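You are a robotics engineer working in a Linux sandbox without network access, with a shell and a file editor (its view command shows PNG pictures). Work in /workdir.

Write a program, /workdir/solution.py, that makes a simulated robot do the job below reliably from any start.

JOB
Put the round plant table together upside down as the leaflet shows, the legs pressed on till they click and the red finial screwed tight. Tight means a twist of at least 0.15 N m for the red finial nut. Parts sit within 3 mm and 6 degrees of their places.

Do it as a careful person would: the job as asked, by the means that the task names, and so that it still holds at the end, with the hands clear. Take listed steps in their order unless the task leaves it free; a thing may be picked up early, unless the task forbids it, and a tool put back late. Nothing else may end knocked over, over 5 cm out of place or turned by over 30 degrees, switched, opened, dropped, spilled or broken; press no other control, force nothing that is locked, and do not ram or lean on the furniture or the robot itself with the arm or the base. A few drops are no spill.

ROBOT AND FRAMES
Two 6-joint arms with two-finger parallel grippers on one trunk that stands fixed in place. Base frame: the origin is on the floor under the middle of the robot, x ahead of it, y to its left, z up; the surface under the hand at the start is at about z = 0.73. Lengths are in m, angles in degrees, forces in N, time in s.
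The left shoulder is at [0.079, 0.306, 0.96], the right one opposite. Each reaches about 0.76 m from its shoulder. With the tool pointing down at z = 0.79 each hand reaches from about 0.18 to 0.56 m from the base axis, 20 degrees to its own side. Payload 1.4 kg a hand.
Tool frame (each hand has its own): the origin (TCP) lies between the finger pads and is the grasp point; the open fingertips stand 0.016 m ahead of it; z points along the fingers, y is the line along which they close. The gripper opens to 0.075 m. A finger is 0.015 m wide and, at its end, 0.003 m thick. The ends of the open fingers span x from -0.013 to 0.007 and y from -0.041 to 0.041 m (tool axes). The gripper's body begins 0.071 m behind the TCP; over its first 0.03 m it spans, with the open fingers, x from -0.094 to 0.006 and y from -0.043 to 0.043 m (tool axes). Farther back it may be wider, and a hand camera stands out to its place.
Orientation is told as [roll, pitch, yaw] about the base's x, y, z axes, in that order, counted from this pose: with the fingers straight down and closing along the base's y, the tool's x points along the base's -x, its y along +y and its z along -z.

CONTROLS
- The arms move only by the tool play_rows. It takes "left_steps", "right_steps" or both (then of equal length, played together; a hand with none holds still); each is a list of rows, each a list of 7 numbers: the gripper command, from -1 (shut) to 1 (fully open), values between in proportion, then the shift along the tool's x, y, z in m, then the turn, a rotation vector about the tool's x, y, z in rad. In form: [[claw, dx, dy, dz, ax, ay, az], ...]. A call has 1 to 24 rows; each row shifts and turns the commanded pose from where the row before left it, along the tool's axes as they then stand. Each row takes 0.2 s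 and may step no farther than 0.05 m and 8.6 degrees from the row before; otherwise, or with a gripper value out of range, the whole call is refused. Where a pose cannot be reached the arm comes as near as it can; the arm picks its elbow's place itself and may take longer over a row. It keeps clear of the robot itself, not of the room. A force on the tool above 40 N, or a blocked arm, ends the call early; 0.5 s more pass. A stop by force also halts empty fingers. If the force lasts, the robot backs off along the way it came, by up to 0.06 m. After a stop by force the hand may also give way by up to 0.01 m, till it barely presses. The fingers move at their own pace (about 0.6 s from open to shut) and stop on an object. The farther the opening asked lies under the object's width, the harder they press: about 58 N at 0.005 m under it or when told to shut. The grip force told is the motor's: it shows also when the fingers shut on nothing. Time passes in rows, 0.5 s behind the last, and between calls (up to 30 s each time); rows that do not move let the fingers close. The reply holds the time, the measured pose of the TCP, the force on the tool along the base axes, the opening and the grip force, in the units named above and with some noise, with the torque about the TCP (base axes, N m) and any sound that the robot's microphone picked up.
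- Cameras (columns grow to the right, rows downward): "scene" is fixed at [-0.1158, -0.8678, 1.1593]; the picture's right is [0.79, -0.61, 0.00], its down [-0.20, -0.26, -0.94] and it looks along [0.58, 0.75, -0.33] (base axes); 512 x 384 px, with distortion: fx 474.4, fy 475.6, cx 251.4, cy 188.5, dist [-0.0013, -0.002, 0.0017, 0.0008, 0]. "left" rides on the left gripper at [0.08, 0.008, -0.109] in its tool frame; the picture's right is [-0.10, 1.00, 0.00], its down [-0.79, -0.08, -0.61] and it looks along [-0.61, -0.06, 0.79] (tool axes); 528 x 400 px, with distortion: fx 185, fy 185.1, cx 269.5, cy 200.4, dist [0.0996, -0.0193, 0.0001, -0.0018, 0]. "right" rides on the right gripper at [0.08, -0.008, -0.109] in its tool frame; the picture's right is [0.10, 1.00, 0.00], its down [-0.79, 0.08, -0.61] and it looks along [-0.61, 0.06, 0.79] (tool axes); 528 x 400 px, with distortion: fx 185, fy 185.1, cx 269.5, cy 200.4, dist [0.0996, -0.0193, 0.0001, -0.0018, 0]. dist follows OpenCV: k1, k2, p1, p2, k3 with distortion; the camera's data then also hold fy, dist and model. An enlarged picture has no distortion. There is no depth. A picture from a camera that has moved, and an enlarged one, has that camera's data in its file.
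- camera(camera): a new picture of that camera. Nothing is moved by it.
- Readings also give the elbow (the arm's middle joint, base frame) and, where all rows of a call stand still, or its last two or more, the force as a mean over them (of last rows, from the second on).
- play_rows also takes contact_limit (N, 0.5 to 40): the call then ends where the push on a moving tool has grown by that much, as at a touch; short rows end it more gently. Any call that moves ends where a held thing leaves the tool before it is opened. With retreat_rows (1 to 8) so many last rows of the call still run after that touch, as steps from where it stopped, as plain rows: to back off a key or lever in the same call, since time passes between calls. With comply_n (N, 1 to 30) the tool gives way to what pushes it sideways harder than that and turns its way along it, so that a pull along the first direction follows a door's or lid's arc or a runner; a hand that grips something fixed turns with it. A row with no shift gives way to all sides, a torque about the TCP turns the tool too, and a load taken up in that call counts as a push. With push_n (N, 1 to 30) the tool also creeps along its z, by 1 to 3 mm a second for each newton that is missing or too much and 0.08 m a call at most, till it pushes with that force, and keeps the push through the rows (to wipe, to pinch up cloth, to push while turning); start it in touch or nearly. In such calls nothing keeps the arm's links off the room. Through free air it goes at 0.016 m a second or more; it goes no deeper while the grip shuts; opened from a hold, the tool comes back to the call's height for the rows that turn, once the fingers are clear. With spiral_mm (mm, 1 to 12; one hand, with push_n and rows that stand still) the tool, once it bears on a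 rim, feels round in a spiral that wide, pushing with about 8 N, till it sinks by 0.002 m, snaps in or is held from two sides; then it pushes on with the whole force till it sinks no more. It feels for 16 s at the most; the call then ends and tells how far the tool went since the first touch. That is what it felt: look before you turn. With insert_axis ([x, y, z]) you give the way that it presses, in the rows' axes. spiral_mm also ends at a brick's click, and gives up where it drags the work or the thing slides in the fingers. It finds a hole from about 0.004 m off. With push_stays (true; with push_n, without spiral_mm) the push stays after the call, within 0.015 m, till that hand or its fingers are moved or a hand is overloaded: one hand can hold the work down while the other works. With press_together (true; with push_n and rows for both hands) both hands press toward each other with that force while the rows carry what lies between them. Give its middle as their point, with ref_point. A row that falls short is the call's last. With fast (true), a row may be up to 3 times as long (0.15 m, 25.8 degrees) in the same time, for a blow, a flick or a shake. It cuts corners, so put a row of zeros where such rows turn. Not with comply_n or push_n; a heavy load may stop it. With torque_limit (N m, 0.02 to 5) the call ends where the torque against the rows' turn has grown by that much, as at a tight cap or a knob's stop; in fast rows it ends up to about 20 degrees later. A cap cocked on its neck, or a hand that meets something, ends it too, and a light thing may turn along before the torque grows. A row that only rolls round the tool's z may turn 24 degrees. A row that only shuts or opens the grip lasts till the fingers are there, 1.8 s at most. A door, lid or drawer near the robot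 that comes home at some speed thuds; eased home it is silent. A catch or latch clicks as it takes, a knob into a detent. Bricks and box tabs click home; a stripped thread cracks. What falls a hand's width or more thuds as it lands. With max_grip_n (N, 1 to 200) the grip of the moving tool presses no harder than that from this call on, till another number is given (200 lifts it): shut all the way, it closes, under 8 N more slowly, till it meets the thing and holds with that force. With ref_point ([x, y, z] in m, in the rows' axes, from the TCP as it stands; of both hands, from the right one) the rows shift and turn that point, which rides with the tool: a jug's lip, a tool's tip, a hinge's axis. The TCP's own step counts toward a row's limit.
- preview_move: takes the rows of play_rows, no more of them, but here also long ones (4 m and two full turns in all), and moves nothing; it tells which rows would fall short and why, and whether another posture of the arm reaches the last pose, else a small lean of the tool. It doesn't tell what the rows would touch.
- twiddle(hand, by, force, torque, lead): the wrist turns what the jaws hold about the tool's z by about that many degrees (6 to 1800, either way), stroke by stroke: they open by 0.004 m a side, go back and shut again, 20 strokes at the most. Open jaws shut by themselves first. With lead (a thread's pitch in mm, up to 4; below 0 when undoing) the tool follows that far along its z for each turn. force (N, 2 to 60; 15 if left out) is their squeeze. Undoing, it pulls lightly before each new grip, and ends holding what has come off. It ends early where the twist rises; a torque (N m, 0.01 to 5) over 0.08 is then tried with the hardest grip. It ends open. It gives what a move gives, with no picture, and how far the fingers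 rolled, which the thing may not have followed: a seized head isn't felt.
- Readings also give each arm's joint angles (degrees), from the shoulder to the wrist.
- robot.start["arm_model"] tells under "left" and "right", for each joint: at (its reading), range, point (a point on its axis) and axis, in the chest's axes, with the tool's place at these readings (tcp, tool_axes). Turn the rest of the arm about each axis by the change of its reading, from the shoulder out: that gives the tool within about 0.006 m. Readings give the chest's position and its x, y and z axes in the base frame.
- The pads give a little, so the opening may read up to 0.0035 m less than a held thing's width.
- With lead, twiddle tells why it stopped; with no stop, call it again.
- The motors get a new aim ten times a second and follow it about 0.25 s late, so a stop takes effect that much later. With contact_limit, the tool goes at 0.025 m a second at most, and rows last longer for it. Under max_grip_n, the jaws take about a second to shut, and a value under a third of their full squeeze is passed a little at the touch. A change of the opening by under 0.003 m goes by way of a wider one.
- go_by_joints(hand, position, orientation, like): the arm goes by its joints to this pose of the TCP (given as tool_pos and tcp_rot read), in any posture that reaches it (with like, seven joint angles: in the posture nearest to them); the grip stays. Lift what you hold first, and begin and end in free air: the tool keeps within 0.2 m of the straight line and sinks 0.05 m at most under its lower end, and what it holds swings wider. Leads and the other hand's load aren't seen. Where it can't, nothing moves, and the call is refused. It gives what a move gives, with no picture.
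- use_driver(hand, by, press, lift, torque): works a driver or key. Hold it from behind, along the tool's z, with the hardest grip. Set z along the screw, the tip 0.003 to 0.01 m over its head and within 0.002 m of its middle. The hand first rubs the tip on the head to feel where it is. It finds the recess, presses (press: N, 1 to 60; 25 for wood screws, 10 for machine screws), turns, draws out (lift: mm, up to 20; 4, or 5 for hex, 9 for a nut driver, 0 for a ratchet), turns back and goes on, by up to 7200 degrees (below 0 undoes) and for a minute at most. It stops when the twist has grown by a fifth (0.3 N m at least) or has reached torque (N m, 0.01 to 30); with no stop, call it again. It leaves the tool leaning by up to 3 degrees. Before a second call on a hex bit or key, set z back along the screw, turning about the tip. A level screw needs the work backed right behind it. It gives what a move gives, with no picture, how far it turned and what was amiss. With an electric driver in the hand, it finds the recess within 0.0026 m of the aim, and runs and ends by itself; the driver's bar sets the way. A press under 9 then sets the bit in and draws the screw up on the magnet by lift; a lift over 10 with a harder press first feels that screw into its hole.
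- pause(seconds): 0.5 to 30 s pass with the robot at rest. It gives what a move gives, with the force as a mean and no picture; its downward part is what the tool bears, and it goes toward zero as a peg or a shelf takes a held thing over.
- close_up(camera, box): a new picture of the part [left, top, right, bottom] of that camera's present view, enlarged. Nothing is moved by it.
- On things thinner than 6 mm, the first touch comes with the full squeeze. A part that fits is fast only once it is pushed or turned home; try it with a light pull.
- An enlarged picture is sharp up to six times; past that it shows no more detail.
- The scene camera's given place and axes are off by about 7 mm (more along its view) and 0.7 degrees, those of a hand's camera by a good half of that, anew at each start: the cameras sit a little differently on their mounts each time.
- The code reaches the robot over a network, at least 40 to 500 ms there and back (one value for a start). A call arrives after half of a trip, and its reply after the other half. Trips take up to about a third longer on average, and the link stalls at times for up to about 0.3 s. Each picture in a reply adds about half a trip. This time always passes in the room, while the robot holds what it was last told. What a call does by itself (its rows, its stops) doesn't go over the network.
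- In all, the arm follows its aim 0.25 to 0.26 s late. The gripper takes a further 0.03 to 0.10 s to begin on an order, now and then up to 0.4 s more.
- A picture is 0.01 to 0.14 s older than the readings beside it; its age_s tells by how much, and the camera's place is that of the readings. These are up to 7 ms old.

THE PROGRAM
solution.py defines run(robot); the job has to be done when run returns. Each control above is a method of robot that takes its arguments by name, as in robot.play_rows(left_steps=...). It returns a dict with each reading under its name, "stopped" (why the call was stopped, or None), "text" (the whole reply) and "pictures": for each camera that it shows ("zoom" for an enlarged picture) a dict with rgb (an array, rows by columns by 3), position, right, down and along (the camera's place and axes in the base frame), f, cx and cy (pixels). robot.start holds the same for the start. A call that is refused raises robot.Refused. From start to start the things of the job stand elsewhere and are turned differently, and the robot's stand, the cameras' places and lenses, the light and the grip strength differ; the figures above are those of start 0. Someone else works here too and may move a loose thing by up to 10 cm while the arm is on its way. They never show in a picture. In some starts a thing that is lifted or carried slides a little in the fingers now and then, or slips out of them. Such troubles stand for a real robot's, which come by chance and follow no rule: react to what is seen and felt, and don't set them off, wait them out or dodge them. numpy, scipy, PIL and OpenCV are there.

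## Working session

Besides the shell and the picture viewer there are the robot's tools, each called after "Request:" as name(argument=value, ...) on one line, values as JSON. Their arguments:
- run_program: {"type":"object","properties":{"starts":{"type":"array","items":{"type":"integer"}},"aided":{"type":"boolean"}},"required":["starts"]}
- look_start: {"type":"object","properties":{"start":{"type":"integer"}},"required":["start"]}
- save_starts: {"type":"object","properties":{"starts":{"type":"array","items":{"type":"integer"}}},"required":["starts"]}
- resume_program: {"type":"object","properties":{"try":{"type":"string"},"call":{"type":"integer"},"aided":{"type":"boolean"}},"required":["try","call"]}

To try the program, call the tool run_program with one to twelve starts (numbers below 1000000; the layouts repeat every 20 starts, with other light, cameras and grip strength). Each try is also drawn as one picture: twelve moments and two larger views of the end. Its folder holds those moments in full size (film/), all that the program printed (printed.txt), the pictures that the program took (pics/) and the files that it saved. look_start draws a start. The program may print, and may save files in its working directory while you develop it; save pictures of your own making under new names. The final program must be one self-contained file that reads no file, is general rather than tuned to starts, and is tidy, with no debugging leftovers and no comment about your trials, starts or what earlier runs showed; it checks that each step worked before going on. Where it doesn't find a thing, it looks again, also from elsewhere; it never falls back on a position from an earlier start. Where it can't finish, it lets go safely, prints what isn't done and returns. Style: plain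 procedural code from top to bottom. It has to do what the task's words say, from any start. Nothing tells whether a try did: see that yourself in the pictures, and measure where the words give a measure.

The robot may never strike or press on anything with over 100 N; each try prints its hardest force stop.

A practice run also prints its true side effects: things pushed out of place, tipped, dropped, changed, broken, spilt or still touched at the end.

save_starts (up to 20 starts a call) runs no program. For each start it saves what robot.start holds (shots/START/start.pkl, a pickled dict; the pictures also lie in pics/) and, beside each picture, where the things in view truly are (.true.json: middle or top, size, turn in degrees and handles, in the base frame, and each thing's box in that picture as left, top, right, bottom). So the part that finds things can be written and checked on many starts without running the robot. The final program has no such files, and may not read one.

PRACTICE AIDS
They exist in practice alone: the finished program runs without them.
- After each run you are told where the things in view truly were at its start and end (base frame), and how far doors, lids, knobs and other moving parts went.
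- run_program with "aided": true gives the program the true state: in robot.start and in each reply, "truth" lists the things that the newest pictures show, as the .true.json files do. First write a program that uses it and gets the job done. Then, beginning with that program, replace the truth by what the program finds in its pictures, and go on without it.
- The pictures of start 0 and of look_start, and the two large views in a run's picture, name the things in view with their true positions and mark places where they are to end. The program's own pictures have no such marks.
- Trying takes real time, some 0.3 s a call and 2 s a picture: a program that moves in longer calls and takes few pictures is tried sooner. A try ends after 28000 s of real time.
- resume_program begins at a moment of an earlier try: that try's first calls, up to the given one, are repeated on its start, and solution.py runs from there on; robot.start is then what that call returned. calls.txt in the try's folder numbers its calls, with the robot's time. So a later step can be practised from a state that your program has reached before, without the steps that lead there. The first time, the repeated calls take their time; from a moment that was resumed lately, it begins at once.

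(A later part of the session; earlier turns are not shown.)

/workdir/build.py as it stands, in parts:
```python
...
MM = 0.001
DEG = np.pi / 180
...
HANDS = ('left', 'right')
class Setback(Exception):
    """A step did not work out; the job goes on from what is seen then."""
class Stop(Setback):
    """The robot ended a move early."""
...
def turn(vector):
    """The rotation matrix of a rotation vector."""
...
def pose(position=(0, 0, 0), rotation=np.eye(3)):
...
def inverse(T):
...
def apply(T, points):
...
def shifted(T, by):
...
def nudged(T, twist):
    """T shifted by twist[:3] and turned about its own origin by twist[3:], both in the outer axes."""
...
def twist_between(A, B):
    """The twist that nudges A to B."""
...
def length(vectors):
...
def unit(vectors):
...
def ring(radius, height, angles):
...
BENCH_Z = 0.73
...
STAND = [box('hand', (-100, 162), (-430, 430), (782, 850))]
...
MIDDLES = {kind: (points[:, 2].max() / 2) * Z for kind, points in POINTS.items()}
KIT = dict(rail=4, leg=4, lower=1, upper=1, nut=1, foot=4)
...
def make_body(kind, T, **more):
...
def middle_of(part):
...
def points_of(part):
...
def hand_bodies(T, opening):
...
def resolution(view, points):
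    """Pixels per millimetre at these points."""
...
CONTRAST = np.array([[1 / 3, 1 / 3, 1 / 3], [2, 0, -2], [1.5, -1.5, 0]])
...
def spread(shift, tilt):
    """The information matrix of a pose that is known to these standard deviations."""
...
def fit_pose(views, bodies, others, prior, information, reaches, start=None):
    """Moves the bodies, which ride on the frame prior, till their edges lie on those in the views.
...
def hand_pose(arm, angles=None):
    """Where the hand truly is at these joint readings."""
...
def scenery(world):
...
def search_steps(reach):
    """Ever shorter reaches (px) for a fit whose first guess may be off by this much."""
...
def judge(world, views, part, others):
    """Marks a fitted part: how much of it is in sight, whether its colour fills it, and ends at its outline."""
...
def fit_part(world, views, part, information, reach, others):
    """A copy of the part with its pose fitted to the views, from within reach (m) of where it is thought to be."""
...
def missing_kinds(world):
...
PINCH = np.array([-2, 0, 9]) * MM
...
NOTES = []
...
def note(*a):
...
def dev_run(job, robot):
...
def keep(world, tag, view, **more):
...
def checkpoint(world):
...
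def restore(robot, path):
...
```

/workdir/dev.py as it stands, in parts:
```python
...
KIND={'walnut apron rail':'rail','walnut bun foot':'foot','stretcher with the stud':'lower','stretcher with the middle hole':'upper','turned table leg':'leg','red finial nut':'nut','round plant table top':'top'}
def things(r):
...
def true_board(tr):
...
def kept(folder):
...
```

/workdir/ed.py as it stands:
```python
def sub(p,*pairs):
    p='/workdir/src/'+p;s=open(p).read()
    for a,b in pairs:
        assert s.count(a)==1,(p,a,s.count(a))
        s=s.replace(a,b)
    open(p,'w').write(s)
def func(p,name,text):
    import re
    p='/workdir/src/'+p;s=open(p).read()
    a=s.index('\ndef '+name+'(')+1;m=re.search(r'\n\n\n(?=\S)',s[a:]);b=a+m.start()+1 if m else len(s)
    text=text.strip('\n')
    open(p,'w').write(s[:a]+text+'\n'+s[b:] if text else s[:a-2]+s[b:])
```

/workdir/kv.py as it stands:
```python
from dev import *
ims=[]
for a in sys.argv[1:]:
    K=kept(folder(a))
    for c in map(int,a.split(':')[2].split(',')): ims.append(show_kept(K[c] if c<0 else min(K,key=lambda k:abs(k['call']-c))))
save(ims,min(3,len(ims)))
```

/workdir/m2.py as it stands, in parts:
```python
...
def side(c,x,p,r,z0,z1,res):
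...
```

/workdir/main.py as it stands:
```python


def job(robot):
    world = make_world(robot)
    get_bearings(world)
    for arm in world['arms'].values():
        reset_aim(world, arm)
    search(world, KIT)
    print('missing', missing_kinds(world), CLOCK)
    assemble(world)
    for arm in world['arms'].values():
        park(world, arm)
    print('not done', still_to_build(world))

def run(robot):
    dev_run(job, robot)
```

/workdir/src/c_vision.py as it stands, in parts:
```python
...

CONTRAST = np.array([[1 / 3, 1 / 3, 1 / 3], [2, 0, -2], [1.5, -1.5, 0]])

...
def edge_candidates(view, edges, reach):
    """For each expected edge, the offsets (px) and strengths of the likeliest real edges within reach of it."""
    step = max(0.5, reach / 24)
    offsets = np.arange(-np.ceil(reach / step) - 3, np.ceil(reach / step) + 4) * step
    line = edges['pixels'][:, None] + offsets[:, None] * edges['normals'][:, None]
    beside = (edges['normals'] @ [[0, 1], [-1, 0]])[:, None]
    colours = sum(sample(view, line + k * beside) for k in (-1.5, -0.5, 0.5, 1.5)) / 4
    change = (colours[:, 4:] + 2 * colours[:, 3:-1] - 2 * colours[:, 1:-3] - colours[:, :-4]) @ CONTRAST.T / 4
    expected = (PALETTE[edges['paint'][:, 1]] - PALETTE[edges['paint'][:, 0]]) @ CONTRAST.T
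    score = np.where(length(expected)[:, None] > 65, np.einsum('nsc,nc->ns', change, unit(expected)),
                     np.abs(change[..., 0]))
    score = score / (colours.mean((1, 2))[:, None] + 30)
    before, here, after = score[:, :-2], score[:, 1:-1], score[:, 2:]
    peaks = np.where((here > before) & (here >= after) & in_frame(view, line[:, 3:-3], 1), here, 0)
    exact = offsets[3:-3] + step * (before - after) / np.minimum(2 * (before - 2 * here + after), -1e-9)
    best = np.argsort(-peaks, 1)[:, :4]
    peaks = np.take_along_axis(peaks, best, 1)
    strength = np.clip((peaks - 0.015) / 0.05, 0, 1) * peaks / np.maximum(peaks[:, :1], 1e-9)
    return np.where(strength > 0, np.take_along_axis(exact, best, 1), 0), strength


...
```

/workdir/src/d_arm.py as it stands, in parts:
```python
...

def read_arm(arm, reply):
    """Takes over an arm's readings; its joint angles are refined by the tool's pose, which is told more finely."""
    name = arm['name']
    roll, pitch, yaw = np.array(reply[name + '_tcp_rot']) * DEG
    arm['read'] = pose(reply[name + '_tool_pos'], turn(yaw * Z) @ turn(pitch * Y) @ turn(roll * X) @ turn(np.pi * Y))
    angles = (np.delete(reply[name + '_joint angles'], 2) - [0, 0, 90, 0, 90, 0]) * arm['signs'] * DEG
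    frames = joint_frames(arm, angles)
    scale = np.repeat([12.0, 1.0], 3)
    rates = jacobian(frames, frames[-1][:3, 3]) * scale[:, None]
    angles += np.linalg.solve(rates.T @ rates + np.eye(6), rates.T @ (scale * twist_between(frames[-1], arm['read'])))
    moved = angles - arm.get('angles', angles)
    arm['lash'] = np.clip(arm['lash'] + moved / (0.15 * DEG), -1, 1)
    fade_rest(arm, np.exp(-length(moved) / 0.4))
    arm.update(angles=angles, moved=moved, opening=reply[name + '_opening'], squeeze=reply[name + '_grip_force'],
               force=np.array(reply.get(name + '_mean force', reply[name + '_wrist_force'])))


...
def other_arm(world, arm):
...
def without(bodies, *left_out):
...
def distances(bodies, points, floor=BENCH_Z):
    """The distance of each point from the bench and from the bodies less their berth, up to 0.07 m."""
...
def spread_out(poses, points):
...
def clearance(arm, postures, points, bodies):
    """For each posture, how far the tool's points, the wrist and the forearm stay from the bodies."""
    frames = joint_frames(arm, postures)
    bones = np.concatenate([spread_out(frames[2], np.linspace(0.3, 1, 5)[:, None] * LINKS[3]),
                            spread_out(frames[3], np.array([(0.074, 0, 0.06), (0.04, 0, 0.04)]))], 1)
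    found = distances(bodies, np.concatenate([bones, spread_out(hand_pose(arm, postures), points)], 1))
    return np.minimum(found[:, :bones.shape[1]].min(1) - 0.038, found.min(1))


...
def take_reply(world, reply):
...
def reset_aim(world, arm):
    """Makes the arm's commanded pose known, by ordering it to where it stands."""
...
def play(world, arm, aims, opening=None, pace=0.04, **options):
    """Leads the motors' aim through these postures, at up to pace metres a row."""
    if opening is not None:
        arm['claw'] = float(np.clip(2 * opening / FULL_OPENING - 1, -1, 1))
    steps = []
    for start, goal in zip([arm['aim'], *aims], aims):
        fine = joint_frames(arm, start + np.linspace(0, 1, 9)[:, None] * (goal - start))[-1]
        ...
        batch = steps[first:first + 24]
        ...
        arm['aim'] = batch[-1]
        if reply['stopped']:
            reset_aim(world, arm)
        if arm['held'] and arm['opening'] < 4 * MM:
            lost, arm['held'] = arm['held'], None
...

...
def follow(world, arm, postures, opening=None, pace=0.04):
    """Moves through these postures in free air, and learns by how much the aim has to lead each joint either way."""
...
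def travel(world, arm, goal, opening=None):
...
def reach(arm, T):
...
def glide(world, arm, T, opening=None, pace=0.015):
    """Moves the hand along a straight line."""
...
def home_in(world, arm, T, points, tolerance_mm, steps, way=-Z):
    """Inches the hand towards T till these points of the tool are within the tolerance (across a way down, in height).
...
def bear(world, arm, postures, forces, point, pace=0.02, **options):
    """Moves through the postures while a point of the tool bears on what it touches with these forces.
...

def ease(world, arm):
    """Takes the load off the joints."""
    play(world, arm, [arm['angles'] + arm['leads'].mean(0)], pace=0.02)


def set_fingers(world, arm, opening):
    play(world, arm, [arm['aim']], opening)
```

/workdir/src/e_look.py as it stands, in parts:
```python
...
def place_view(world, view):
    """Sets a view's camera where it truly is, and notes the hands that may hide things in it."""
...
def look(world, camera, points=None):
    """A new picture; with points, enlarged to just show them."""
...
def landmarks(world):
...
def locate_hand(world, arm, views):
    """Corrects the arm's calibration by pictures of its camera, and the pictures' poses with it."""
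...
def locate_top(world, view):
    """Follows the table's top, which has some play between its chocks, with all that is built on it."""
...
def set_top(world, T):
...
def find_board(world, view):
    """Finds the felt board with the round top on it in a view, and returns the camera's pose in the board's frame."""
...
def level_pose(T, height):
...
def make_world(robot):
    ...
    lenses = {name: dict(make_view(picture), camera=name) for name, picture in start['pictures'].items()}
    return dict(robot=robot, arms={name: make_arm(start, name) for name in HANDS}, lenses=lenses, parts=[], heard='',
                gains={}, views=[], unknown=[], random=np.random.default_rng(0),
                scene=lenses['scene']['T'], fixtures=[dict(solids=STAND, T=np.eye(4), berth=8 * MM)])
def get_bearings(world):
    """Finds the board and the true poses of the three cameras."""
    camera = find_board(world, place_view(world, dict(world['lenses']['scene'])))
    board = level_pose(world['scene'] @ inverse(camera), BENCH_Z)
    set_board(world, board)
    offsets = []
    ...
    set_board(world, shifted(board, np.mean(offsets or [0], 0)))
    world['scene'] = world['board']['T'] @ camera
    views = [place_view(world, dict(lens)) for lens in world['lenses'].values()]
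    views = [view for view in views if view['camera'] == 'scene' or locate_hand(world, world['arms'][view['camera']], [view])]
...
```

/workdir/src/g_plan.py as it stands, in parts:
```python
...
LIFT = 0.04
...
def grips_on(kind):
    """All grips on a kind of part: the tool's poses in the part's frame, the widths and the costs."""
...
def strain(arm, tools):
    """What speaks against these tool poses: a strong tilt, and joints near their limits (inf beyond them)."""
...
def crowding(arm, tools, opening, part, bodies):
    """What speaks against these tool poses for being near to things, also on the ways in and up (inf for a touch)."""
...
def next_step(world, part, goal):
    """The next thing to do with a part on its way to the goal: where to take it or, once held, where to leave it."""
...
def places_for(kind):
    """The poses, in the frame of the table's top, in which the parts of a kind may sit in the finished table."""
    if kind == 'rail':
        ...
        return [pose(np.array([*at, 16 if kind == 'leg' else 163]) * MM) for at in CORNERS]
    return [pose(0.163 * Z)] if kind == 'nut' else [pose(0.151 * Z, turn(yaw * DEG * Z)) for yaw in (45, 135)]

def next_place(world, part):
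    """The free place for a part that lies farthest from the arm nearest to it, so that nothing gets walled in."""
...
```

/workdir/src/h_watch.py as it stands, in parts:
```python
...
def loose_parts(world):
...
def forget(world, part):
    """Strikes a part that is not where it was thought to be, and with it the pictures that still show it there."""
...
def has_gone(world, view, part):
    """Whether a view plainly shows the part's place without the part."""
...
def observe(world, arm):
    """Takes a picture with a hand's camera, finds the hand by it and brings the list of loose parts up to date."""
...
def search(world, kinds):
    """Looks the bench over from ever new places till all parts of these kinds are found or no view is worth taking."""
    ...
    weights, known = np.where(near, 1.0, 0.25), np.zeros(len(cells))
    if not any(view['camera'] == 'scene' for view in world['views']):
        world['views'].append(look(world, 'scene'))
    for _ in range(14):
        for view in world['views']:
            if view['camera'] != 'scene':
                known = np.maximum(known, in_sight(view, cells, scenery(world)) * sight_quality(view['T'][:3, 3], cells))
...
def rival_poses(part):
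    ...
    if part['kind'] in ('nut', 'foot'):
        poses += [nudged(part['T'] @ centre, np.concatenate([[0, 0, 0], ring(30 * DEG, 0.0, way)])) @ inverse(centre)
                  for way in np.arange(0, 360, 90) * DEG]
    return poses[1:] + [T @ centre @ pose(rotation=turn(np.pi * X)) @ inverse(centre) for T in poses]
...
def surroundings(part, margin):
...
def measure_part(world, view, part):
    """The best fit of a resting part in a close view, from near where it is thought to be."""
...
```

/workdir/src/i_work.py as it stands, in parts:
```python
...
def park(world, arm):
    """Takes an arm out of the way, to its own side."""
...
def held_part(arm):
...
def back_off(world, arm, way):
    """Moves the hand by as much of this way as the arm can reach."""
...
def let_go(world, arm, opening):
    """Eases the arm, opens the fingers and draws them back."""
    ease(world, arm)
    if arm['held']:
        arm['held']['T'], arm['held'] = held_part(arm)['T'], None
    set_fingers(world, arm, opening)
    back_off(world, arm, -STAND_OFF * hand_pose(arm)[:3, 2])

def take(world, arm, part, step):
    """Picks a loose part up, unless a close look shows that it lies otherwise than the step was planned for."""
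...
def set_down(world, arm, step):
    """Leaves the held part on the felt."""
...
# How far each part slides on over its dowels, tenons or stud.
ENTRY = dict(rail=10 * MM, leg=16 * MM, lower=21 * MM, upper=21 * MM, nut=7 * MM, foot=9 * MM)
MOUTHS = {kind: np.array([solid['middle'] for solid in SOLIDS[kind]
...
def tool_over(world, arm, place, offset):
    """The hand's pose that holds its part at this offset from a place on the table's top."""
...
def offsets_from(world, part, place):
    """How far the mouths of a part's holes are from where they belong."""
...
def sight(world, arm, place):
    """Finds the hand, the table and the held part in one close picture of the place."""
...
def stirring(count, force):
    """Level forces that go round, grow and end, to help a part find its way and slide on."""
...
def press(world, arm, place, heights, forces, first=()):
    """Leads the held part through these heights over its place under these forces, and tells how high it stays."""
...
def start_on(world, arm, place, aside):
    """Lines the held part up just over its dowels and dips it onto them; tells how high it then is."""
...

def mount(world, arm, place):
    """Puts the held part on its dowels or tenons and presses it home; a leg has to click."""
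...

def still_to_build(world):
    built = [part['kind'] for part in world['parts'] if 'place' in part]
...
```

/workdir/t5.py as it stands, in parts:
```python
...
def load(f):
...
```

```bash
cd /workdir && export OMP_NUM_THREADS=1 && ls -d runs/*/kept.pkl | tr '\n' ' '; df -h . | tail -1; python3 - <<'E'
from ed import *
func('i_work.py','measure_grip','''
def measure_grip(world, arm, view, shift, tilt):
    """Measures how the held part sits between the fingers, and tells if that worked.

    Since it was last known it has likely moved by no more than shift and tilt; a farther slide needs plainer evidence.
    """
    hand, part = hand_pose(arm), held_part(arm)
    pinch, axes = hand @ pose(PINCH), np.kron(np.eye(2), hand[:3, :3])
    bare, fits = dict(view, hands=hand_bodies(hand, arm['opening'])), []
    for widening, lean in ((1, 0), (3, 0), (3, -12), (3, 12), (4, -25), (4, 25)):
        information = axes @ spread(shift * [widening, 1, widening], tilt * widening) @ axes.T
        steps = search_steps(resolution(view, pinch[:3, 3]) * widening * (max(shift) + max(tilt) * 0.04) / MM)
        fit = fit_pose([bare], [part], scenery(world), pinch, information, steps[:1] + steps,
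                       pinch @ pose(rotation=turn(lean * DEG * Y)))
        slide = twist_between(pinch, fit['T'])
        fit = judge(world, [bare], {**part, **fit, 'T': fit['T'] @ inverse(pinch) @ part['T']}, scenery(world))
        fits.append(dict(fit, merit=fit['merit'] - min(0.15, 15 * length(slide[:3]) + 0.5 * length(slide[3:]))))
        if fit['share'] - fit['spill'] > 0.75:
            break
    best = max(fits, key=lambda fit: fit['merit'])
    note('grip', twist_between(np.eye(4), inverse(pinch) @ best['T'] @ inverse(part['T']) @ pinch), [(f['share'], f['merit']) for f in fits], best['count'], arm['opening'] / MM)  # DEV
    keep(world, 'grip', bare, part=part, best=best, hand=hand, opening=arm['opening'], shift=shift, tilt=tilt)  # DEV
    if best['share'] > 0.4:
        arm['grip'] = inverse(hand) @ best['T']
    return best['share'] > 0.4
''')
E
cat > t22.py <<'E'
from dev import *
import dev
C=eval(sys.argv[1])
if C: dev.CONTRAST[2]=C
kinds=sys.argv[2].split(',');res={}
dev.keep=lambda *a,**k: last.update(k)
last={}
rnd=np.random.default_rng(0)
for f in sorted(glob.glob('runs/*/kept.pkl')):
    f=os.path.dirname(f)
    if f<'runs/'+(sys.argv[3] if len(sys.argv)>3 else '011'): continue
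    st,log=pickle.load(open(f+'/log.pkl','rb'))
    if 'truth' not in st: continue
    for k in pickle.load(open(f+'/kept.pkl','rb')):
        if k['tag']!='grip' or k['part']['kind'] not in kinds or 'shift' not in k: continue
        k['view']['rgb']=np.float32(cv2.imdecode(k['view']['rgb'],1));kind=k['part']['kind']
        S=k['scenery'];D=S[0]['T']@inverse(true_board(things(st)))
        tr=[apply(D,t['centre']) for t in things(log[k['call']-1][2]) if KIND.get(t['name'])==kind]
        if not tr: continue
        c=min(tr,key=lambda c:length(c-middle_of(k['part'])))
        dev.hand_pose=lambda arm:k['hand'];dev.scenery=lambda w:S
        w=dict(gains=k['gains'],board=S[0],top=S[1],fixtures=S[2:4])
        T0=k['part']['T']
        if length(c-middle_of(k['part']))>0.004 and kind in('nut','foot'): T0=pose(c-MIDDLES[kind])
        for p in (0,1):
            P=k['hand']@pose(PINCH)
            T=P@nudged(np.eye(4),p*rnd.normal(size=6)*[.003,0,.003,0,.1,0])@inverse(P)@T0
            arm=dict(held=k['part'],grip=inverse(k['hand'])@T,opening=k['opening'])
            measure_grip(w,arm,k['view'],k['shift'],k['tilt'])
            e=length(middle_of(last['best'])-c)/MM;res.setdefault((kind,p),[]).append((e,last['best']['share']))
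            if e>3.5: print(f[5:],k['call'],kind,p,'%.1f'%e,NOTES[-1][5:130])
        k['view']=None
for k,v in sorted(res.items()): v=np.array(v);print(k,len(v),'err med %.1f p90 %.1f'%(np.median(v[:,0]),np.percentile(v[:,0],90)),'share med %.2f min %.2f'%(np.median(v[:,1]),v[:,1].min()))
E
(python3 t22.py 0 nut,lower,upper > /tmp/a.txt & python3 t22.py "[2,-3,0]" nut,lower,upper > /tmp/b.txt; wait; cat /tmp/a.txt; echo; cat /tmp/b.txt)
```

```text
runs/010_start18/kept.pkl runs/010_start6/kept.pkl runs/011_start18/kept.pkl runs/011_start6/kept.pkl runs/012_start10/kept.pkl runs/012_start11/kept.pkl runs/012_start18/kept.pkl runs/012_start6/kept.pkl runs/013_start10/kept.pkl runs/013_start11/kept.pkl runs/013_start18/kept.pkl runs/013_start6/kept.pkl runs/014_start18/kept.pkl runs/015_start0/kept.pkl /dev/vda        252G  2.8G   79G   4% /
013_start11 248 lower 1 6.3 grip [-1.9 0.1 2.3|-0.11 -0.00 0.02] [[0.83 0.959]] 161 22.9
013_start11 292 nut 0 12.3 grip [-5.0 0.3 9.7|1.14 7.70 -1.19] [[0.725 0.902] [0.795 0.924]] 38.2 23.8
013_start11 292 nut 1 12.2 grip [-4.0 0.3 10.9|1.13 6.35 -1.14] [[0.737 0.898] [0.802 0.931]] 37.7 23.8
013_start18 235 lower 1 5.8 grip [1.6 0.1 1.4|-0.03 -1.02 -0.02] [[0.835 0.975]] 159 22.8
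('lower', 0) 9 err med 1.3 p90 1.6 share med 0.92 min 0.89
('lower', 1) 9 err med 1.3 p90 5.9 share med 0.89 min 0.76
('nut', 0) 13 err med 1.1 p90 2.0 share med 0.87 min 0.77
('nut', 1) 13 err med 1.2 p90 2.2 share med 0.87 min 0.78
('upper', 0) 9 err med 0.7 p90 1.4 share med 0.91 min 0.88
('upper', 1) 9 err med 0.9 p90 2.5 share med 0.91 min 0.78

013_start11 248 lower 1 6.1 grip [-1.8 0.1 2.1|-0.03 0.25 -0.01] [[0.794 0.926]] 155 22.9
013_start18 235 lower 1 6.0 grip [1.4 0.1 1.4|-0.30 -0.80 -0.02] [[0.806 0.949]] 153 22.8
013_start18 257 upper 1 4.7 grip [1.1 -0.8 -0.7|-0.32 6.77 0.64] [[0.778 0.776]] 127 22.8
('lower', 0) 9 err med 1.2 p90 1.3 share med 0.90 min 0.90
('lower', 1) 9 err med 1.2 p90 6.0 share med 0.90 min 0.76
('nut', 0) 13 err med 1.1 p90 1.9 share med 0.91 min 0.79
('nut', 1) 13 err med 1.1 p90 2.1 share med 0.90 min 0.79
('upper', 0) 9 err med 1.1 p90 1.7 share med 0.89 min 0.86
('upper', 1) 9 err med 1.1 p90 2.8 share med 0.89 min 0.78
```

```bash
cd /workdir && export OMP_NUM_THREADS=1 && (python3 t22.py 0 rail,leg,foot 013 > /tmp/a.txt & python3 t22.py "[2,-3,0]" rail,leg,foot 013 > /tmp/b.txt; wait; cut -c1-150 /tmp/a.txt | tail -22; echo; tail -6 /tmp/b.txt)
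```

```text
013_start10 23 rail 1 6.1 grip [-1.3 -0.4 1.7|-0.04 -3.66 0.45] [[0.71 0.708] [0.799 0.677]] 74.5 12.2
013_start11 96 rail 0 4.1 grip [1.7 0.4 1.4|-1.01 7.03 -0.48] [[0.718 0.661] [0.564 0.375] [0.555 0.364] [0.844 0.735]] 63.3 12.2
013_start11 96 rail 1 4.3 grip [2.5 0.3 -3.9|-0.96 6.54 -0.48] [[0.848 0.708]] 63.6 12.2
013_start11 176 leg 1 4.4 grip [0.4 -0.2 8.4|1.03 2.70 -0.29] [[0.605 0.485] [0.758 0.541]] 87.2 22.6
013_start6 290 leg 1 4.0 grip [1.4 -0.0 -6.2|0.55 -0.35 0.14] [[0.729 0.795] [0.76 0.802]] 103 22.8
('foot', 0) 26 err med 1.4 p90 2.1 share med 0.85 min 0.72
('foot', 1) 26 err med 1.5 p90 2.1 share med 0.85 min 0.71
('leg', 0) 31 err med 1.0 p90 1.7 share med 0.88 min 0.80
('leg', 1) 31 err med 1.1 p90 2.6 share med 0.88 min 0.76
('rail', 0) 44 err med 1.2 p90 2.3 share med 0.84 min 0.76
('rail', 1) 44 err med 1.5 p90 2.7 share med 0.82 min 0.71

('foot', 0) 26 err med 1.5 p90 2.1 share med 0.89 min 0.77
('foot', 1) 26 err med 1.4 p90 2.1 share med 0.90 min 0.75
('leg', 0) 31 err med 1.0 p90 1.6 share med 0.88 min 0.80
('leg', 1) 31 err med 1.1 p90 1.9 share med 0.88 min 0.76
('rail', 0) 44 err med 1.2 p90 2.2 share med 0.85 min 0.56
('rail', 1) 44 err med 1.4 p90 3.7 share med 0.84 min 0.60
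```

```bash
cd /workdir && export OMP_NUM_THREADS=1 && cut -c1-170 /tmp/b.txt | head -12; python3 kv.py 13:11:96 13:10:23 13:6:290
```

```text
013_start10 23 rail 1 6.3 grip [-1.1 -0.3 1.4|-0.19 -3.40 0.39] [[0.759 0.759]] 79.7 12.2
013_start11 96 rail 0 5.0 grip [2.2 0.5 2.3|-0.87 8.73 -0.60] [[0.599 0.542] [0.657 0.47] [0.657 0.47] [0.831 0.728]] 53.2 12.2
013_start11 96 rail 1 5.1 grip [3.0 0.5 -3.3|-0.98 8.21 -0.75] [[0.592 0.465] [0.596 0.461] [0.633 0.44] [0.833 0.727]] 53.3 12.2
013_start11 108 rail 1 3.9 grip [-1.5 -0.3 -7.5|-0.49 10.71 0.48] [[0.497 0.374] [0.496 0.307] [0.318 0.0198] [0.509 0.336] [0.507 0.261] [0.745 0.505]]
013_start11 123 rail 1 4.0 grip [1.1 -0.3 -1.9|-0.05 -1.35 0.22] [[0.71 0.62] [0.681 0.543] [0.589 0.513] [0.706 0.311] [0.528 0.234] [0.446 -0.044]] 51
013_start11 137 leg 1 3.5 grip [5.7 0.1 -0.0|-0.10 17.45 -0.45] [[0.635 0.378] [0.705 0.363] [0.642 0.363] [0.83 0.499]] 131 22.6
013_start11 176 leg 1 4.4 grip [0.5 -0.2 8.3|1.05 2.53 -0.30] [[0.636 0.5] [0.76 0.547]] 88.9 22.6
013_start18 69 rail 1 4.4 grip [2.5 0.5 0.8|-1.12 0.60 -0.79] [[0.797 0.819]] 122 12.2
('foot', 0) 26 err med 1.5 p90 2.1 share med 0.89 min 0.77
('foot', 1) 26 err med 1.4 p90 2.1 share med 0.90 min 0.75
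('leg', 0) 31 err med 1.0 p90 1.6 share med 0.88 min 0.80
('leg', 1) 31 err med 1.1 p90 1.9 share med 0.88 min 0.76
```

View /workdir/v/m.png

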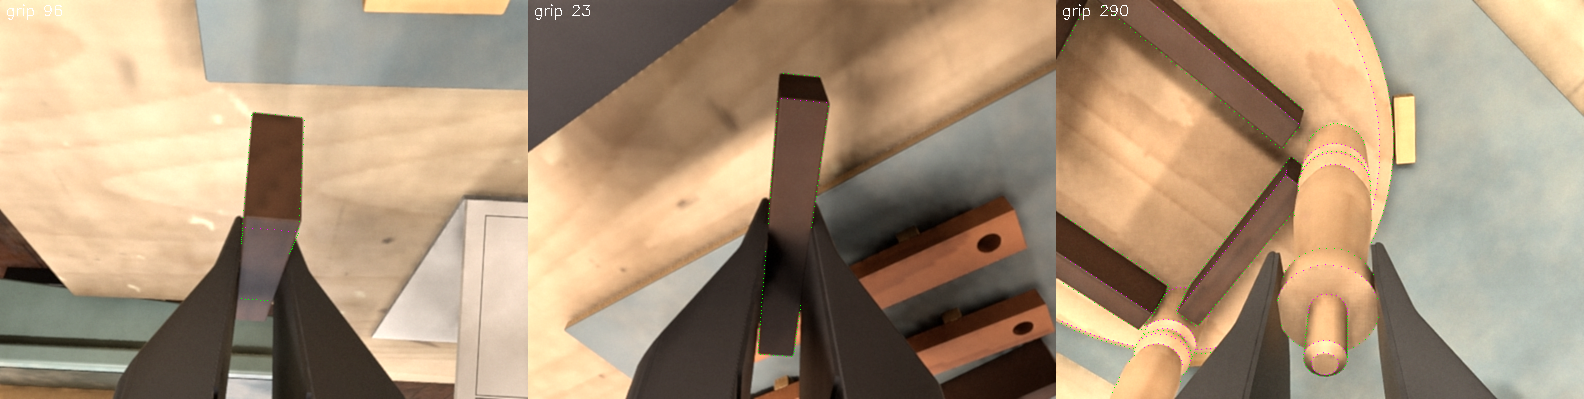

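```bash
cd /workdir && export OMP_NUM_THREADS=1 && python3 - <<'E'
from ed import *
sub('c_vision.py',('''    score = np.where(length(expected)[:, None] > 65, np.einsum('nsc,nc->ns', change, unit(expected)),
                     np.abs(change[..., 0]))
''','''    plain = length(expected)[:, None]
    score = np.maximum(np.einsum('nsc,nc->ns', change, unit(expected)) * (plain > 60),
                       np.abs(change[..., 0]) * np.interp(plain, FAINT, (1, 0)))
'''),('CONTRAST = np.array([[1 / 3, 1 / 3, 1 / 3], [2, 0, -2], [1.5, -1.5, 0]])','CONTRAST = np.array([[1 / 3, 1 / 3, 1 / 3], [2, 0, -2], [2, -3, 0]])\nFAINT = (70, 95)'))
E
sed -i 's/^if C: dev.CONTRAST\[2\]=C/if C: dev.CONTRAST[2]=C[:3];dev.FAINT=C[3:]/; s/res={}/res={};nb=0/' t22.py
(python3 t22.py 0 rail,leg,nut 013 > /tmp/a.txt & python3 t22.py "[2,-3,0,60,160]" rail,leg,nut 013 > /tmp/b.txt; wait; cut -c1-70 /tmp/a.txt ; echo; cut -c1-70 /tmp/b.txt)
```

```text
013_start10 23 rail 1 6.2 grip [-1.2 -0.3 1.6|-0.15 -3.56 0.42] [[0.79
013_start11 101 rail 0 3.6 grip [-0.6 -0.1 -0.7|-0.03 -1.86 0.27] [[0.
013_start11 176 leg 1 4.4 grip [0.5 -0.2 8.3|1.05 2.53 -0.30] [[0.636 
013_start18 23 rail 1 5.3 grip [-0.2 -0.1 1.2|-0.24 2.15 0.61] [[0.752
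013_start18 79 rail 1 8.1 grip [5.3 -0.5 -5.0|-1.16 10.59 1.10] [[0.78
013_start6 32 rail 1 7.0 grip [1.6 0.2 0.7|-0.26 -3.09 0.42] [[0.753 0
013_start6 222 leg 1 3.8 grip [0.5 0.0 -1.1|0.03 0.06 -0.01] [[0.753 0
('leg', 0) 31 err med 1.0 p90 1.6 share med 0.88 min 0.80
('leg', 1) 31 err med 1.1 p90 2.0 share med 0.87 min 0.75
('nut', 0) 13 err med 1.1 p90 1.9 share med 0.91 min 0.79
('nut', 1) 13 err med 1.2 p90 1.9 share med 0.90 min 0.78
('rail', 0) 44 err med 1.2 p90 2.2 share med 0.90 min 0.81
('rail', 1) 44 err med 1.5 p90 3.3 share med 0.89 min 0.75

013_start10 23 rail 1 6.2 grip [-1.2 -0.4 1.6|-0.12 -3.55 0.42] [[0.79
013_start11 101 rail 0 3.6 grip [-0.6 -0.1 -0.7|-0.03 -1.86 0.26] [[0.
013_start11 176 leg 1 4.4 grip [0.5 -0.2 8.3|1.05 2.54 -0.30] [[0.643 
013_start18 23 rail 1 5.3 grip [-0.1 -0.2 1.2|-0.17 2.12 0.61] [[0.75 
013_start18 79 rail 1 8.0 grip [5.3 -0.5 -5.0|-1.16 10.59 1.10] [[0.78
013_start6 32 rail 1 7.0 grip [1.6 0.2 0.7|-0.26 -3.08 0.42] [[0.753 0
013_start6 222 leg 1 3.8 grip [0.5 0.0 -1.1|0.03 0.06 -0.01] [[0.753 0
('leg', 0) 31 err med 1.0 p90 1.6 share med 0.88 min 0.80
('leg', 1) 31 err med 1.1 p90 2.0 share med 0.88 min 0.75
('nut', 0) 13 err med 1.1 p90 1.9 share med 0.91 min 0.79
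('nut', 1) 13 err med 1.2 p90 1.9 share med 0.92 min 0.78
('rail', 0) 44 err med 1.2 p90 2.2 share med 0.90 min 0.81
('rail', 1) 44 err med 1.5 p90 3.3 share med 0.89 min 0.75
```

```bash
cd /workdir && export OMP_NUM_THREADS=1 && python3 - <<'E'
from ed import *
sub('c_vision.py',('\nFAINT = (70, 95)',''),('FAINT','(70, 95)'))
sub('i_work.py',("min(0.15, 15 * length(slide[:3]) + 0.5 * length(slide[3:]))","min(0.08, 10 * length(slide[:3]) + 0.3 * length(slide[3:]))"),("fit['spill'] > 0.75:","fit['spill'] > 0.87:"))
E
(python3 t22.py 0 rail,nut,lower 012 > /tmp/a.txt & python3 t22.py 0 leg,upper,foot 012 > /tmp/b.txt; wait; cut -c1-160 /tmp/a.txt ; echo; cut -c1-160 /tmp/b.txt)
```

```text
013_start11 96 rail 0 5.4 grip [1.9 0.1 2.7|-0.47 8.46 -0.14] [[0.828 0.798] [0.661 0.533] [0.679 0.551] [0.865 0.813] [0.658 0.531] [0.66 0.53]] 57.1 
013_start11 96 rail 1 4.7 grip [2.3 0.6 -3.5|-1.12 6.28 -0.83] [[0.826 0.759] [0.828 0.742] [0.659 0.531] [0.851 0.764] [0.659 0.53] [0.656 0.537]] 68.
013_start11 101 rail 0 3.6 grip [-0.6 -0.1 -0.7|-0.03 -1.86 0.27] [[0.812 0.758] [0.85 0.73] [0.837 0.715] [0.585 0.257] [0.641 0.535] [0.435 0.0987]] 7
013_start18 37 rail 1 9.3 grip [0.6 -0.6 -0.6|-0.10 -3.35 0.26] [[0.779 0.848] [0.888 0.847]] 81.8 12.2
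013_start6 369 nut 1 7.1 grip [-3.7 -0.3 1.1|-0.48 -3.50 0.25] [[0.853 1.08] [0.905 1.05]] 39.3 23.5
('lower', 0) 9 err med 1.2 p90 1.3 share med 0.90 min 0.90
('lower', 1) 9 err med 1.2 p90 1.5 share med 0.90 min 0.90
('nut', 0) 13 err med 1.1 p90 1.9 share med 0.91 min 0.79
('nut', 1) 13 err med 1.3 p90 2.7 share med 0.90 min 0.79
('rail', 0) 44 err med 1.2 p90 2.4 share med 0.90 min 0.81
('rail', 1) 44 err med 1.3 p90 2.7 share med 0.90 min 0.78

013_start11 274 upper 1 5.4 grip [1.6 0.1 0.9|0.13 0.02 -0.11] [[0.859 1.1] [0.886 1.06]] 131 22.9
('foot', 0) 26 err med 1.3 p90 2.0 share med 0.92 min 0.81
('foot', 1) 26 err med 1.5 p90 2.1 share med 0.92 min 0.76
('leg', 0) 31 err med 1.0 p90 1.6 share med 0.88 min 0.80
('leg', 1) 31 err med 1.0 p90 1.5 share med 0.88 min 0.80
('upper', 0) 9 err med 1.1 p90 1.9 share med 0.89 min 0.87
('upper', 1) 9 err med 1.1 p90 2.7 share med 0.89 min 0.86
```

```bash
cd /workdir && export OMP_NUM_THREADS=1 && cp -r src src_013 && python3 - <<'E'
from ed import *
sub('d_arm.py',
("""               force=np.array(reply.get(name + '_mean force', reply[name + '_wrist_force'])))""",
 """               force=np.array(reply[name + '_wrist_force']), torque=np.array(reply[name + '_ft_torque']))"""),
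("""        read_arm(arm, reply)
    world['heard'] += reply['text']
""","""        read_arm(arm, reply)
        if arm['held'] and 'snap' in reply['text']:
            arm['held']['clicked'] = True
"""),
("""        if reply['stopped']:
            reset_aim(world, arm)
""","""        stopped = reply['stopped'] or 'out of reach' * ('out of reach' in reply['text'])
        if stopped:
            reset_aim(world, arm)
"""),
("""        if reply['stopped']:
            raise Stop('the %s arm was %s' % (arm['name'], reply['stopped']))""","""        if stopped:
            raise Stop('the %s arm was %s' % (arm['name'], stopped))"""),
("""    return np.minimum(found[:, :bones.shape[1]].min(1) - 0.038, found.min(1))""",
"""    # The robot keeps off its own stand by its readings, so these have to be clear of it as well.
    as_read = distances([dict(solids=STAND, T=np.eye(4), berth=7 * MM)], spread_out(frames[-1], points), floor=0)
    return np.minimum(found[:, :bones.shape[1]].min(1) - 0.038, np.minimum(found.min(1), as_read.min(1)))"""))
sub('e_look.py',(" parts=[], heard='',\n                gains={},"," parts=[],\n                gains={},"),
("""    camera = find_board(world, place_view(world, dict(world['lenses']['scene'])))
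    board = level_pose(world['scene'] @ inverse(camera), BENCH_Z)
""","""    for attempt, name in enumerate(('scene', 'scene') + HANDS):
        first = look(world, name) if attempt else place_view(world, dict(world['lenses'][name]))
        camera = find_board(world, first)
        if camera is not None:
            break
    else:
        raise Setback('the parts board is not to be seen')
    board = level_pose(first['T'] @ inverse(camera), BENCH_Z)
"""),
("""    world['scene'] = world['board']['T'] @ camera
""","""    if first['camera'] == 'scene':
        world['scene'] = world['board']['T'] @ camera
"""))
sub('h_watch.py',
("""    if not any(view['camera'] == 'scene' for view in world['views']):
        world['views'].append(look(world, 'scene'))
""","""    if not any(view['camera'] == 'scene' for view in world['views']):
        for arm in world['arms'].values():
            observe(world, arm)
        world['views'].append(look(world, 'scene'))
"""),
("""ring(30 * DEG, 0.0, way)])) @ inverse(centre)
                  for way in np.arange(0, 360, 90) * DEG]""","""ring(lean * DEG, 0.0, way * DEG)])) @ inverse(centre)
                  for lean, ways in ((30, (0, 90, 180, 270)), (90, (0, 45, 90, 135))) for way in ways]"""))
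s=open('/workdir/src/i_work.py').read()
s=s[:s.index('def mount(')]+'''def seat(world, arm, place, aside):
    """One try at putting the held part on its dowels or tenons and pressing it home; tells if it then sits."""
    part, entry = arm['held'], ENTRY[arm['held']['kind']]
    height = start_on(world, arm, place, aside)
    if abs(height - entry) < 3.5 * MM:
        height = press(world, arm, place, [entry - 4 * MM] * 14, stirring(14, 2.2) - Z)
    if height > entry - 3.5 * MM:
        return False
    height = press(world, arm, place, [height / 2, 0, 0, 0], np.array([1, 3, 5, 5])[:, None] * -Z)
    for force in (7, 10):
        if 'clicked' in part if part['kind'] == 'leg' else height < 0.5 * MM:
            break
        height = press(world, arm, place, [0] * 10, stirring(10, 2) - force * Z)
    if part['kind'] == 'leg':
        return 'clicked' in part
    ease(world, arm)
    sight(world, arm, place)
    note('final', part['kind'], list(offsets_from(world, held_part(arm), place)))  # DEV
    return length(offsets_from(world, held_part(arm), place) + 0.7 * MM * Z).max() < 2.8 * MM


def mount(world, arm, place):
    """Joins the held part to the table, aiming a little aside each time if it does not go on."""
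    part = arm['held']
    for attempt in range(6):
        aside = ring(1.2 * MM * (attempt > 1), 0.0, attempt * np.pi / 2)
        try:
            if (start_nut if part['kind'] == 'nut' else seat)(world, arm, place, aside):
                return
        except Stop:
            if 'clicked' in part:
                return
    back_off(world, arm, LIFT * Z)
    part['via'] = None
    raise Setback('the %s does not go on' % part['kind'])


def inspect(world, arm, newest):
    """Checks in a close picture that a part sits in its place, and its neighbours too; what doesn't is loose again."""
    view = look(world, arm['name'], surroundings(newest, 0.05))
    if not locate_hand(world, arm, [view]):
        return
    locate_top(world, view)
    for part in landmarks(world)[2:]:
        if 'clicked' in part or 'turned' in part or distances([newest], points_of(part)).min() > 0.01:
            continue
        seated = fit_part(world, [view], part, spread(0.6 * MM, DEG), 0.002, without(scenery(world), part))
        note('confirm', part['kind'], part is newest, list(offsets_from(world, seated, part['place'])), seated['share'], seated['seen'])  # DEV
        keep(world, 'confirm', view, part=dict(part), best=seated) if part is newest else None  # DEV
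        if seated['seen'] > 0.4 and seated['share'] < 0.7:
            free = measure_part(world, view, part)
            if free['share'] > max(0.7, seated['share'] + 0.2) and length(offsets_from(world, free, part['place'])).max() > 3 * MM:
                print('The %s is not in its place.' % part['kind'])
                part.update(free)
                del part['place']
            elif has_gone(world, view, part):
                forget(world, part)


# -------------------------------------------------------------------------------------------------- the finial nut

THREAD = 6 * MM
PITCH = 1 * MM
TIGHT = 0.15
NUT_OPENING = 41 * MM


def spun(T, angle):
    """T turned clockwise about its own upright axis."""
    return T @ pose(rotation=turn(-angle * Z))


def stroke_for(world, arm, T, grip):
    """The pose from which the hand can turn a nut at T farthest with this grip, and how far that is."""
    starts = np.array([spun(T, angle) for angle in np.arange(0, 360, 15) * DEG])
    usable = strain(arm, starts @ inverse(grip)) < 1.0
    usable[usable] = np.isfinite(crowding(arm, starts[usable] @ inverse(grip), NUT_OPENING, make_body('nut', T), scenery(world)))
    runs = [len(list(itertools.takewhile(bool, np.roll(usable, -first)[:13]))) for first in range(24)]
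    first = max(range(24), key=lambda first: runs[first] + 0.5 * usable[first - 1] + 0.4 * usable[(first + 13) % 24])
    return starts[first], (runs[first] - 1) * 15 * DEG


def arc(arm, T, first, last):
    """The postures that lead the hand round a nut at T, between these angles."""
    angles = np.linspace(first, last, 2 + int(abs(last - first) / (15.5 * DEG)))
    return [reach(arm, spun(T, angle) @ inverse(arm['grip'])) for angle in angles[1:]]


def wind(world, arm, T, first, last, push):
    """Turns the nut at T between these angles, unless it binds; tells the angle reached and the twist felt there."""
    try:
        bear(world, arm, arc(arm, T, first, last), -push * Z, arm['grip'][:3, 3], pace=0.045, torque_limit=0.28)
    except Stop:
        last += twist_between(hand_pose(arm) @ arm['grip'], spun(T, (first + last) / 2))[5] - (last - first) / 2
    note('wind', last / DEG, arm['torque'][2], arm['torque'][2] + np.cross(hand_pose(arm)[:3, 3] - T[:3, 3], arm['force'])[2], inverse(T) @ hand_pose(arm) @ arm['grip'])  # DEV
    return last, arm['torque'][2] + np.cross(hand_pose(arm)[:3, 3] - T[:3, 3], arm['force'])[2]


def start_nut(world, arm, place, aside):
    """One try at starting the held nut on its stud; tells if it then holds against a light push to either side."""
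    if start_on(world, arm, place, aside) > ENTRY['nut'] + 3 * MM:
        return False
    T, span = stroke_for(world, arm, world['top']['T'] @ place, arm['grip'])
    wind(world, arm, T, 0, span, 3)
    posture, ends = arm['angles'], []
    for way in (1, -1):
        bear(world, arm, [posture] * 3, way * 1.5 * hand_pose(arm)[:3, 1], arm['grip'][:3, 3])
        ends.append(middle_of(held_part(arm)))
    note('final nut play', ends[0] - ends[1])  # DEV
    if length(ends[0] - ends[1]) < 5.5 * MM:
        bear(world, arm, [posture] * 3, 0, arm['grip'][:3, 3])
        return True
    follow(world, arm, arc(arm, shifted(T, 3 * MM * Z), span, 0))
    return False


def grip_nut(world, arm, T):
    home_in(world, arm, T @ inverse(arm['grip']), [PINCH], (2, 2), 2)
    set_fingers(world, arm, 0)
    if not 21 * MM < arm['opening'] < 27 * MM:
        let_go(world, arm, NUT_OPENING)
        raise Setback('the fingers missed the nut')


def tighten(world, nut):
    """Screws the started nut down stroke by stroke, till the twist has grown well past what counts as tight."""
    home, grips = places_for('nut')[0] @ pose(-THREAD * Z), grips_on('nut')[0]
    grips = inverse(grips[(np.abs(spread_out(grips, PINCH[None])[:, 0, 2] - 10.5 * MM) < MM) & (grips[:, 2, 2] < -0.75)])
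    offers = [(*stroke_for(world, arm, world['top']['T'] @ home, grip), grip, arm) for arm in world['arms'].values() for grip in grips]
    T, span, grip, arm = max(offers, key=lambda offer: offer[1] - offer[2][2, 2] - length(hand_pose(offer[3])[:3, 3] - offer[0][:3, 3]))
    note('stroke', arm['name'], span / DEG, grip)  # DEV
    if span <= 0:
        raise Setback('no hand can turn the nut')
    park(world, other_arm(world, arm))
    travel(world, arm, reach(arm, T @ inverse(grip) @ pose(-0.04 * Z)), NUT_OPENING)
    locate_top(world, observe(world, arm))
    T[:3, 3], arm['grip'] = (world['top']['T'] @ home)[:3, 3], grip
    twists, firm, angle = nut.setdefault('twists', [0.12]), [], 0
    glide(world, arm, shifted(T, (nut['place'] - home)[:3, 3]) @ inverse(grip))
    while nut.setdefault('turned', 0) < 1.5 * 2 * np.pi * THREAD / PITCH:
        here = shifted(T, (nut['place'] - home)[:3, 3])
        if angle > span - 4 * DEG:
            ease(world, arm, NUT_OPENING)
            follow(world, arm, arc(arm, shifted(here, 2 * MM * Z), angle, 0), pace=0.045)
            angle = 0
        if arm['claw'] > -1:
            grip_nut(world, arm, here)
        before, goal = angle, angle + 4.5 * DEG if firm else span
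        angle, twist = wind(world, arm, here, angle, goal, 7 if firm else 4)
        nut['turned'] += max(angle - before, 2 * DEG)
        nut['place'] = shifted(home, max(THREAD - PITCH * nut['turned'] / (2 * np.pi), 0) * Z)
        # While the nut runs free, the reading shows the friction of the thread and of the joints.
        rise = twist - np.median(twists)
        firm = firm + [rise] if rise > 0.08 or angle < goal else []
        twists += [twist] * (not firm)
        if len(firm) > 6 or len(firm) > 1 and sum(firm[-2:]) / 2 > TIGHT + 0.1:
            break
    set_top(world, world['top']['T'])
    let_go(world, arm, NUT_OPENING)
    view = look(world, arm['name'], surroundings(nut, 0.04))
    locate_hand(world, arm, [view])
    locate_top(world, view)
    fit = fit_part(world, [view], nut, spread((0.5 * MM, 0.5 * MM, 2 * MM), DEG), 0.004, without(scenery(world), nut))
    note('final tight', firm, nut['turned'] / DEG, offsets_from(world, fit, home)[0], fit['share'])  # DEV
    keep(world, 'confirm', view, part=dict(nut), best=fit)  # DEV
    if sum(firm[-2:]) / 2 < TIGHT or offsets_from(world, fit, home)[0, 2] > 2 * MM:
        raise Setback('the nut is not down and tight')
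    nut['tight'] = True


# --------------------------------------------------------------------------------------------------- the whole job

def install(world, part):
    """Brings a loose part to its place, with as many changes of grip as that takes."""
    place = next_place(world, part)
    goal = world['top']['T'] @ place
    for _ in range(14):
        step = next_step(world, part, goal)
        arm = step['arm']
        if not arm['held']:
            take(world, arm, part, step)
        elif step['T'] is not goal:
            set_down(world, arm, step)
        else:
            T = stroke_for(world, arm, goal, arm['grip'])[0] if part['kind'] == 'nut' else step['tool'] @ arm['grip']
            place = level_pose(place @ inverse(goal) @ T, place[2, 3])
            travel(world, arm, reach(arm, tool_over(world, arm, place, LIFT * Z)))
            locate_top(world, observe(world, arm))
            mount(world, arm, place)
            part.update(place=place, T=world['top']['T'] @ place)
            arm['held'] = None
            let_go(world, arm, step['opening'])
            return inspect(world, arm, part)
    raise Setback('the %s gets no nearer to its place' % part['kind'])


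def still_to_do(world):
    """The steps that are left, in the leaflet's order: kinds of parts to put on, and the tightening."""
    built = [part['kind'] for part in world['parts'] if 'place' in part]
    built += ['tightening' for part in world['parts'] if 'tight' in part]
    order = ('rail', 'leg', 'lower', 'upper', 'nut', 'tightening', 'foot')
    return [kind for kind in order for _ in range(KIT.get(kind, 1) - built.count(kind))]


def choose_part(world, kind):
    """The part to go on with: one that is in hand, else the handiest of this kind that has given the least trouble."""
    for arm in world['arms'].values():
        if arm['held']:
            return arm['held']
    if missing_kinds(world):
        search(world, [kind])
    parts = [part for part in loose_parts(world) if part['kind'] == kind]
    if not parts:
        raise Setback('no %s is to be seen' % kind)
    return min(parts, key=lambda part: part.get('tries', 0) + min(length(middle_of(part) - arm['base'])
                                                                  for arm in world['arms'].values()))


def assemble(world):
    """Works through the steps; after a setback it tries again, till too many have come without any headway."""
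    setbacks, fewest = 0, len(still_to_do(world))
    while still_to_do(world) and setbacks < 7:
        kind = still_to_do(world)[0]
        try:
            checkpoint(world)  # DEV
            if kind == 'tightening':
                note('===== tighten')  # DEV
                tighten(world, next(part for part in world['parts'] if part['kind'] == 'nut'))
            else:
                part = choose_part(world, kind)
                note('=====', part['kind'], part['T'])  # DEV
                part['tries'] = part.get('tries', 0) + 1
                install(world, part)
        except Setback as setback:
            print('Setback:', setback)
            note('SETBACK', setback)  # DEV
        left = len(still_to_do(world))
        setbacks, fewest = (setbacks + 1) * (left >= fewest), min(left, fewest)
'''
open('/workdir/src/i_work.py','w').write(s)
sub('i_work.py',("nut=7 * MM","nut=1 * MM"),("    part['via'] = None\n",""),
("""    ease(world, arm)
    if arm['held']:
        arm['held']['T'], arm['held'] = held_part(arm)['T'], None
    set_fingers(world, arm, opening)
""","""    if arm['held']:
        arm['held']['T'], arm['held'] = held_part(arm)['T'], None
    ease(world, arm, opening)
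"""))
sub('d_arm.py',('''def ease(world, arm):
    """Takes the load off the joints."""
    play(world, arm, [arm['angles'] + arm['leads'].mean(0)], pace=0.02)


def set_fingers(world, arm, opening):
    play(world, arm, [arm['aim']], opening)''','''def set_fingers(world, arm, opening):
    play(world, arm, [arm['aim']], opening)


def ease(world, arm, opening=None):
    """Takes the load off the joints, and then opens the fingers if that is asked."""
    play(world, arm, [arm['angles'] + arm['leads'].mean(0)], pace=0.02)
    if opening:
        set_fingers(world, arm, opening)'''))
sub('g_plan.py',("[pose(0.163 * Z)] if kind == 'nut'","[pose(0.169 * Z)] if kind == 'nut'"),
("in which the parts of a kind may sit in the finished table.","in which the parts of a kind are put on; the nut is only started."))
E
sed -i 's/still_to_build/still_to_do/' main.py; cat t14.py; cat > m11.py <<'E'


def job(robot):
    import glob
    f, call = open('/workdir/resume.txt').read().split()
    world = restore(robot, '/workdir/runs/%s/world_%s.pkl' % (f, call))
    if 'left_tcp_rot' in robot.start: take_reply(world, robot.start)
    for part in world['parts']:
        if part['kind'] == 'leg' and 'place' in part: part['clicked'] = True
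    assemble(world)
    print('not done', still_to_do(world))

def run(robot):
    dev_run(job, robot)
E
cat > rs.sh <<'E'
#!/bin/bash
# rs.sh folder call [number of steps to do]
echo $1 $2 > /workdir/resume.txt
sed "s/^    assemble(world)/    n = len(still_to_do(world)) - ${3:-99}; full = still_to_do; globals()['still_to_do'] = lambda w: full(w)[:len(full(w)) - n] if n > 0 else full(w)\n    assemble(world)/" m11.py > /tmp/m.py; ./mk.sh /tmp/m.py
E
chmod +x rs.sh; ./rs.sh 013_start11 278 2
```

```text
from dev import *
W=pickle.load(open('W.pkl','rb'))
for s in map(int,sys.argv[1:]):
    w=W[s];w['unknown']=[];w.setdefault('random',np.random.default_rng(0));w['parts']=true_bodies(truths(s),w);out=[];t0=time.time()
    for p in w['parts']:
        if p['tilt']<80:
            g=ground_under(w,points_of(p))[:,2].max()
            if p['T'][2,3]<g: p['T'][2,3]=g
    for kind in KIT:
        for p in sorted([p for p in w['parts'] if p['kind']==kind],key=lambda p:min(length(middle_of(p)-a['base']) for a in w['arms'].values())):
            goal=next_place(w,p);NOTES.clear();t=time.time()
            try:
                st=next_step(w,p,goal);txt=NOTES[-1][10:].replace('[0 0] ','').replace('right','R').replace('left','L')
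            except Setback as e: txt='FAIL '+kind
            if len(sys.argv)==2 or 'FAIL' in txt or txt.count('[')>3 or float(txt.split()[1])>4: print(s,fmt(middle_of(p)),txt,'%.1fs'%(time.time()-t))
            p.update(T=goal,place=goal)
    print(s,'total %.0fs'%(time.time()-t0))
```

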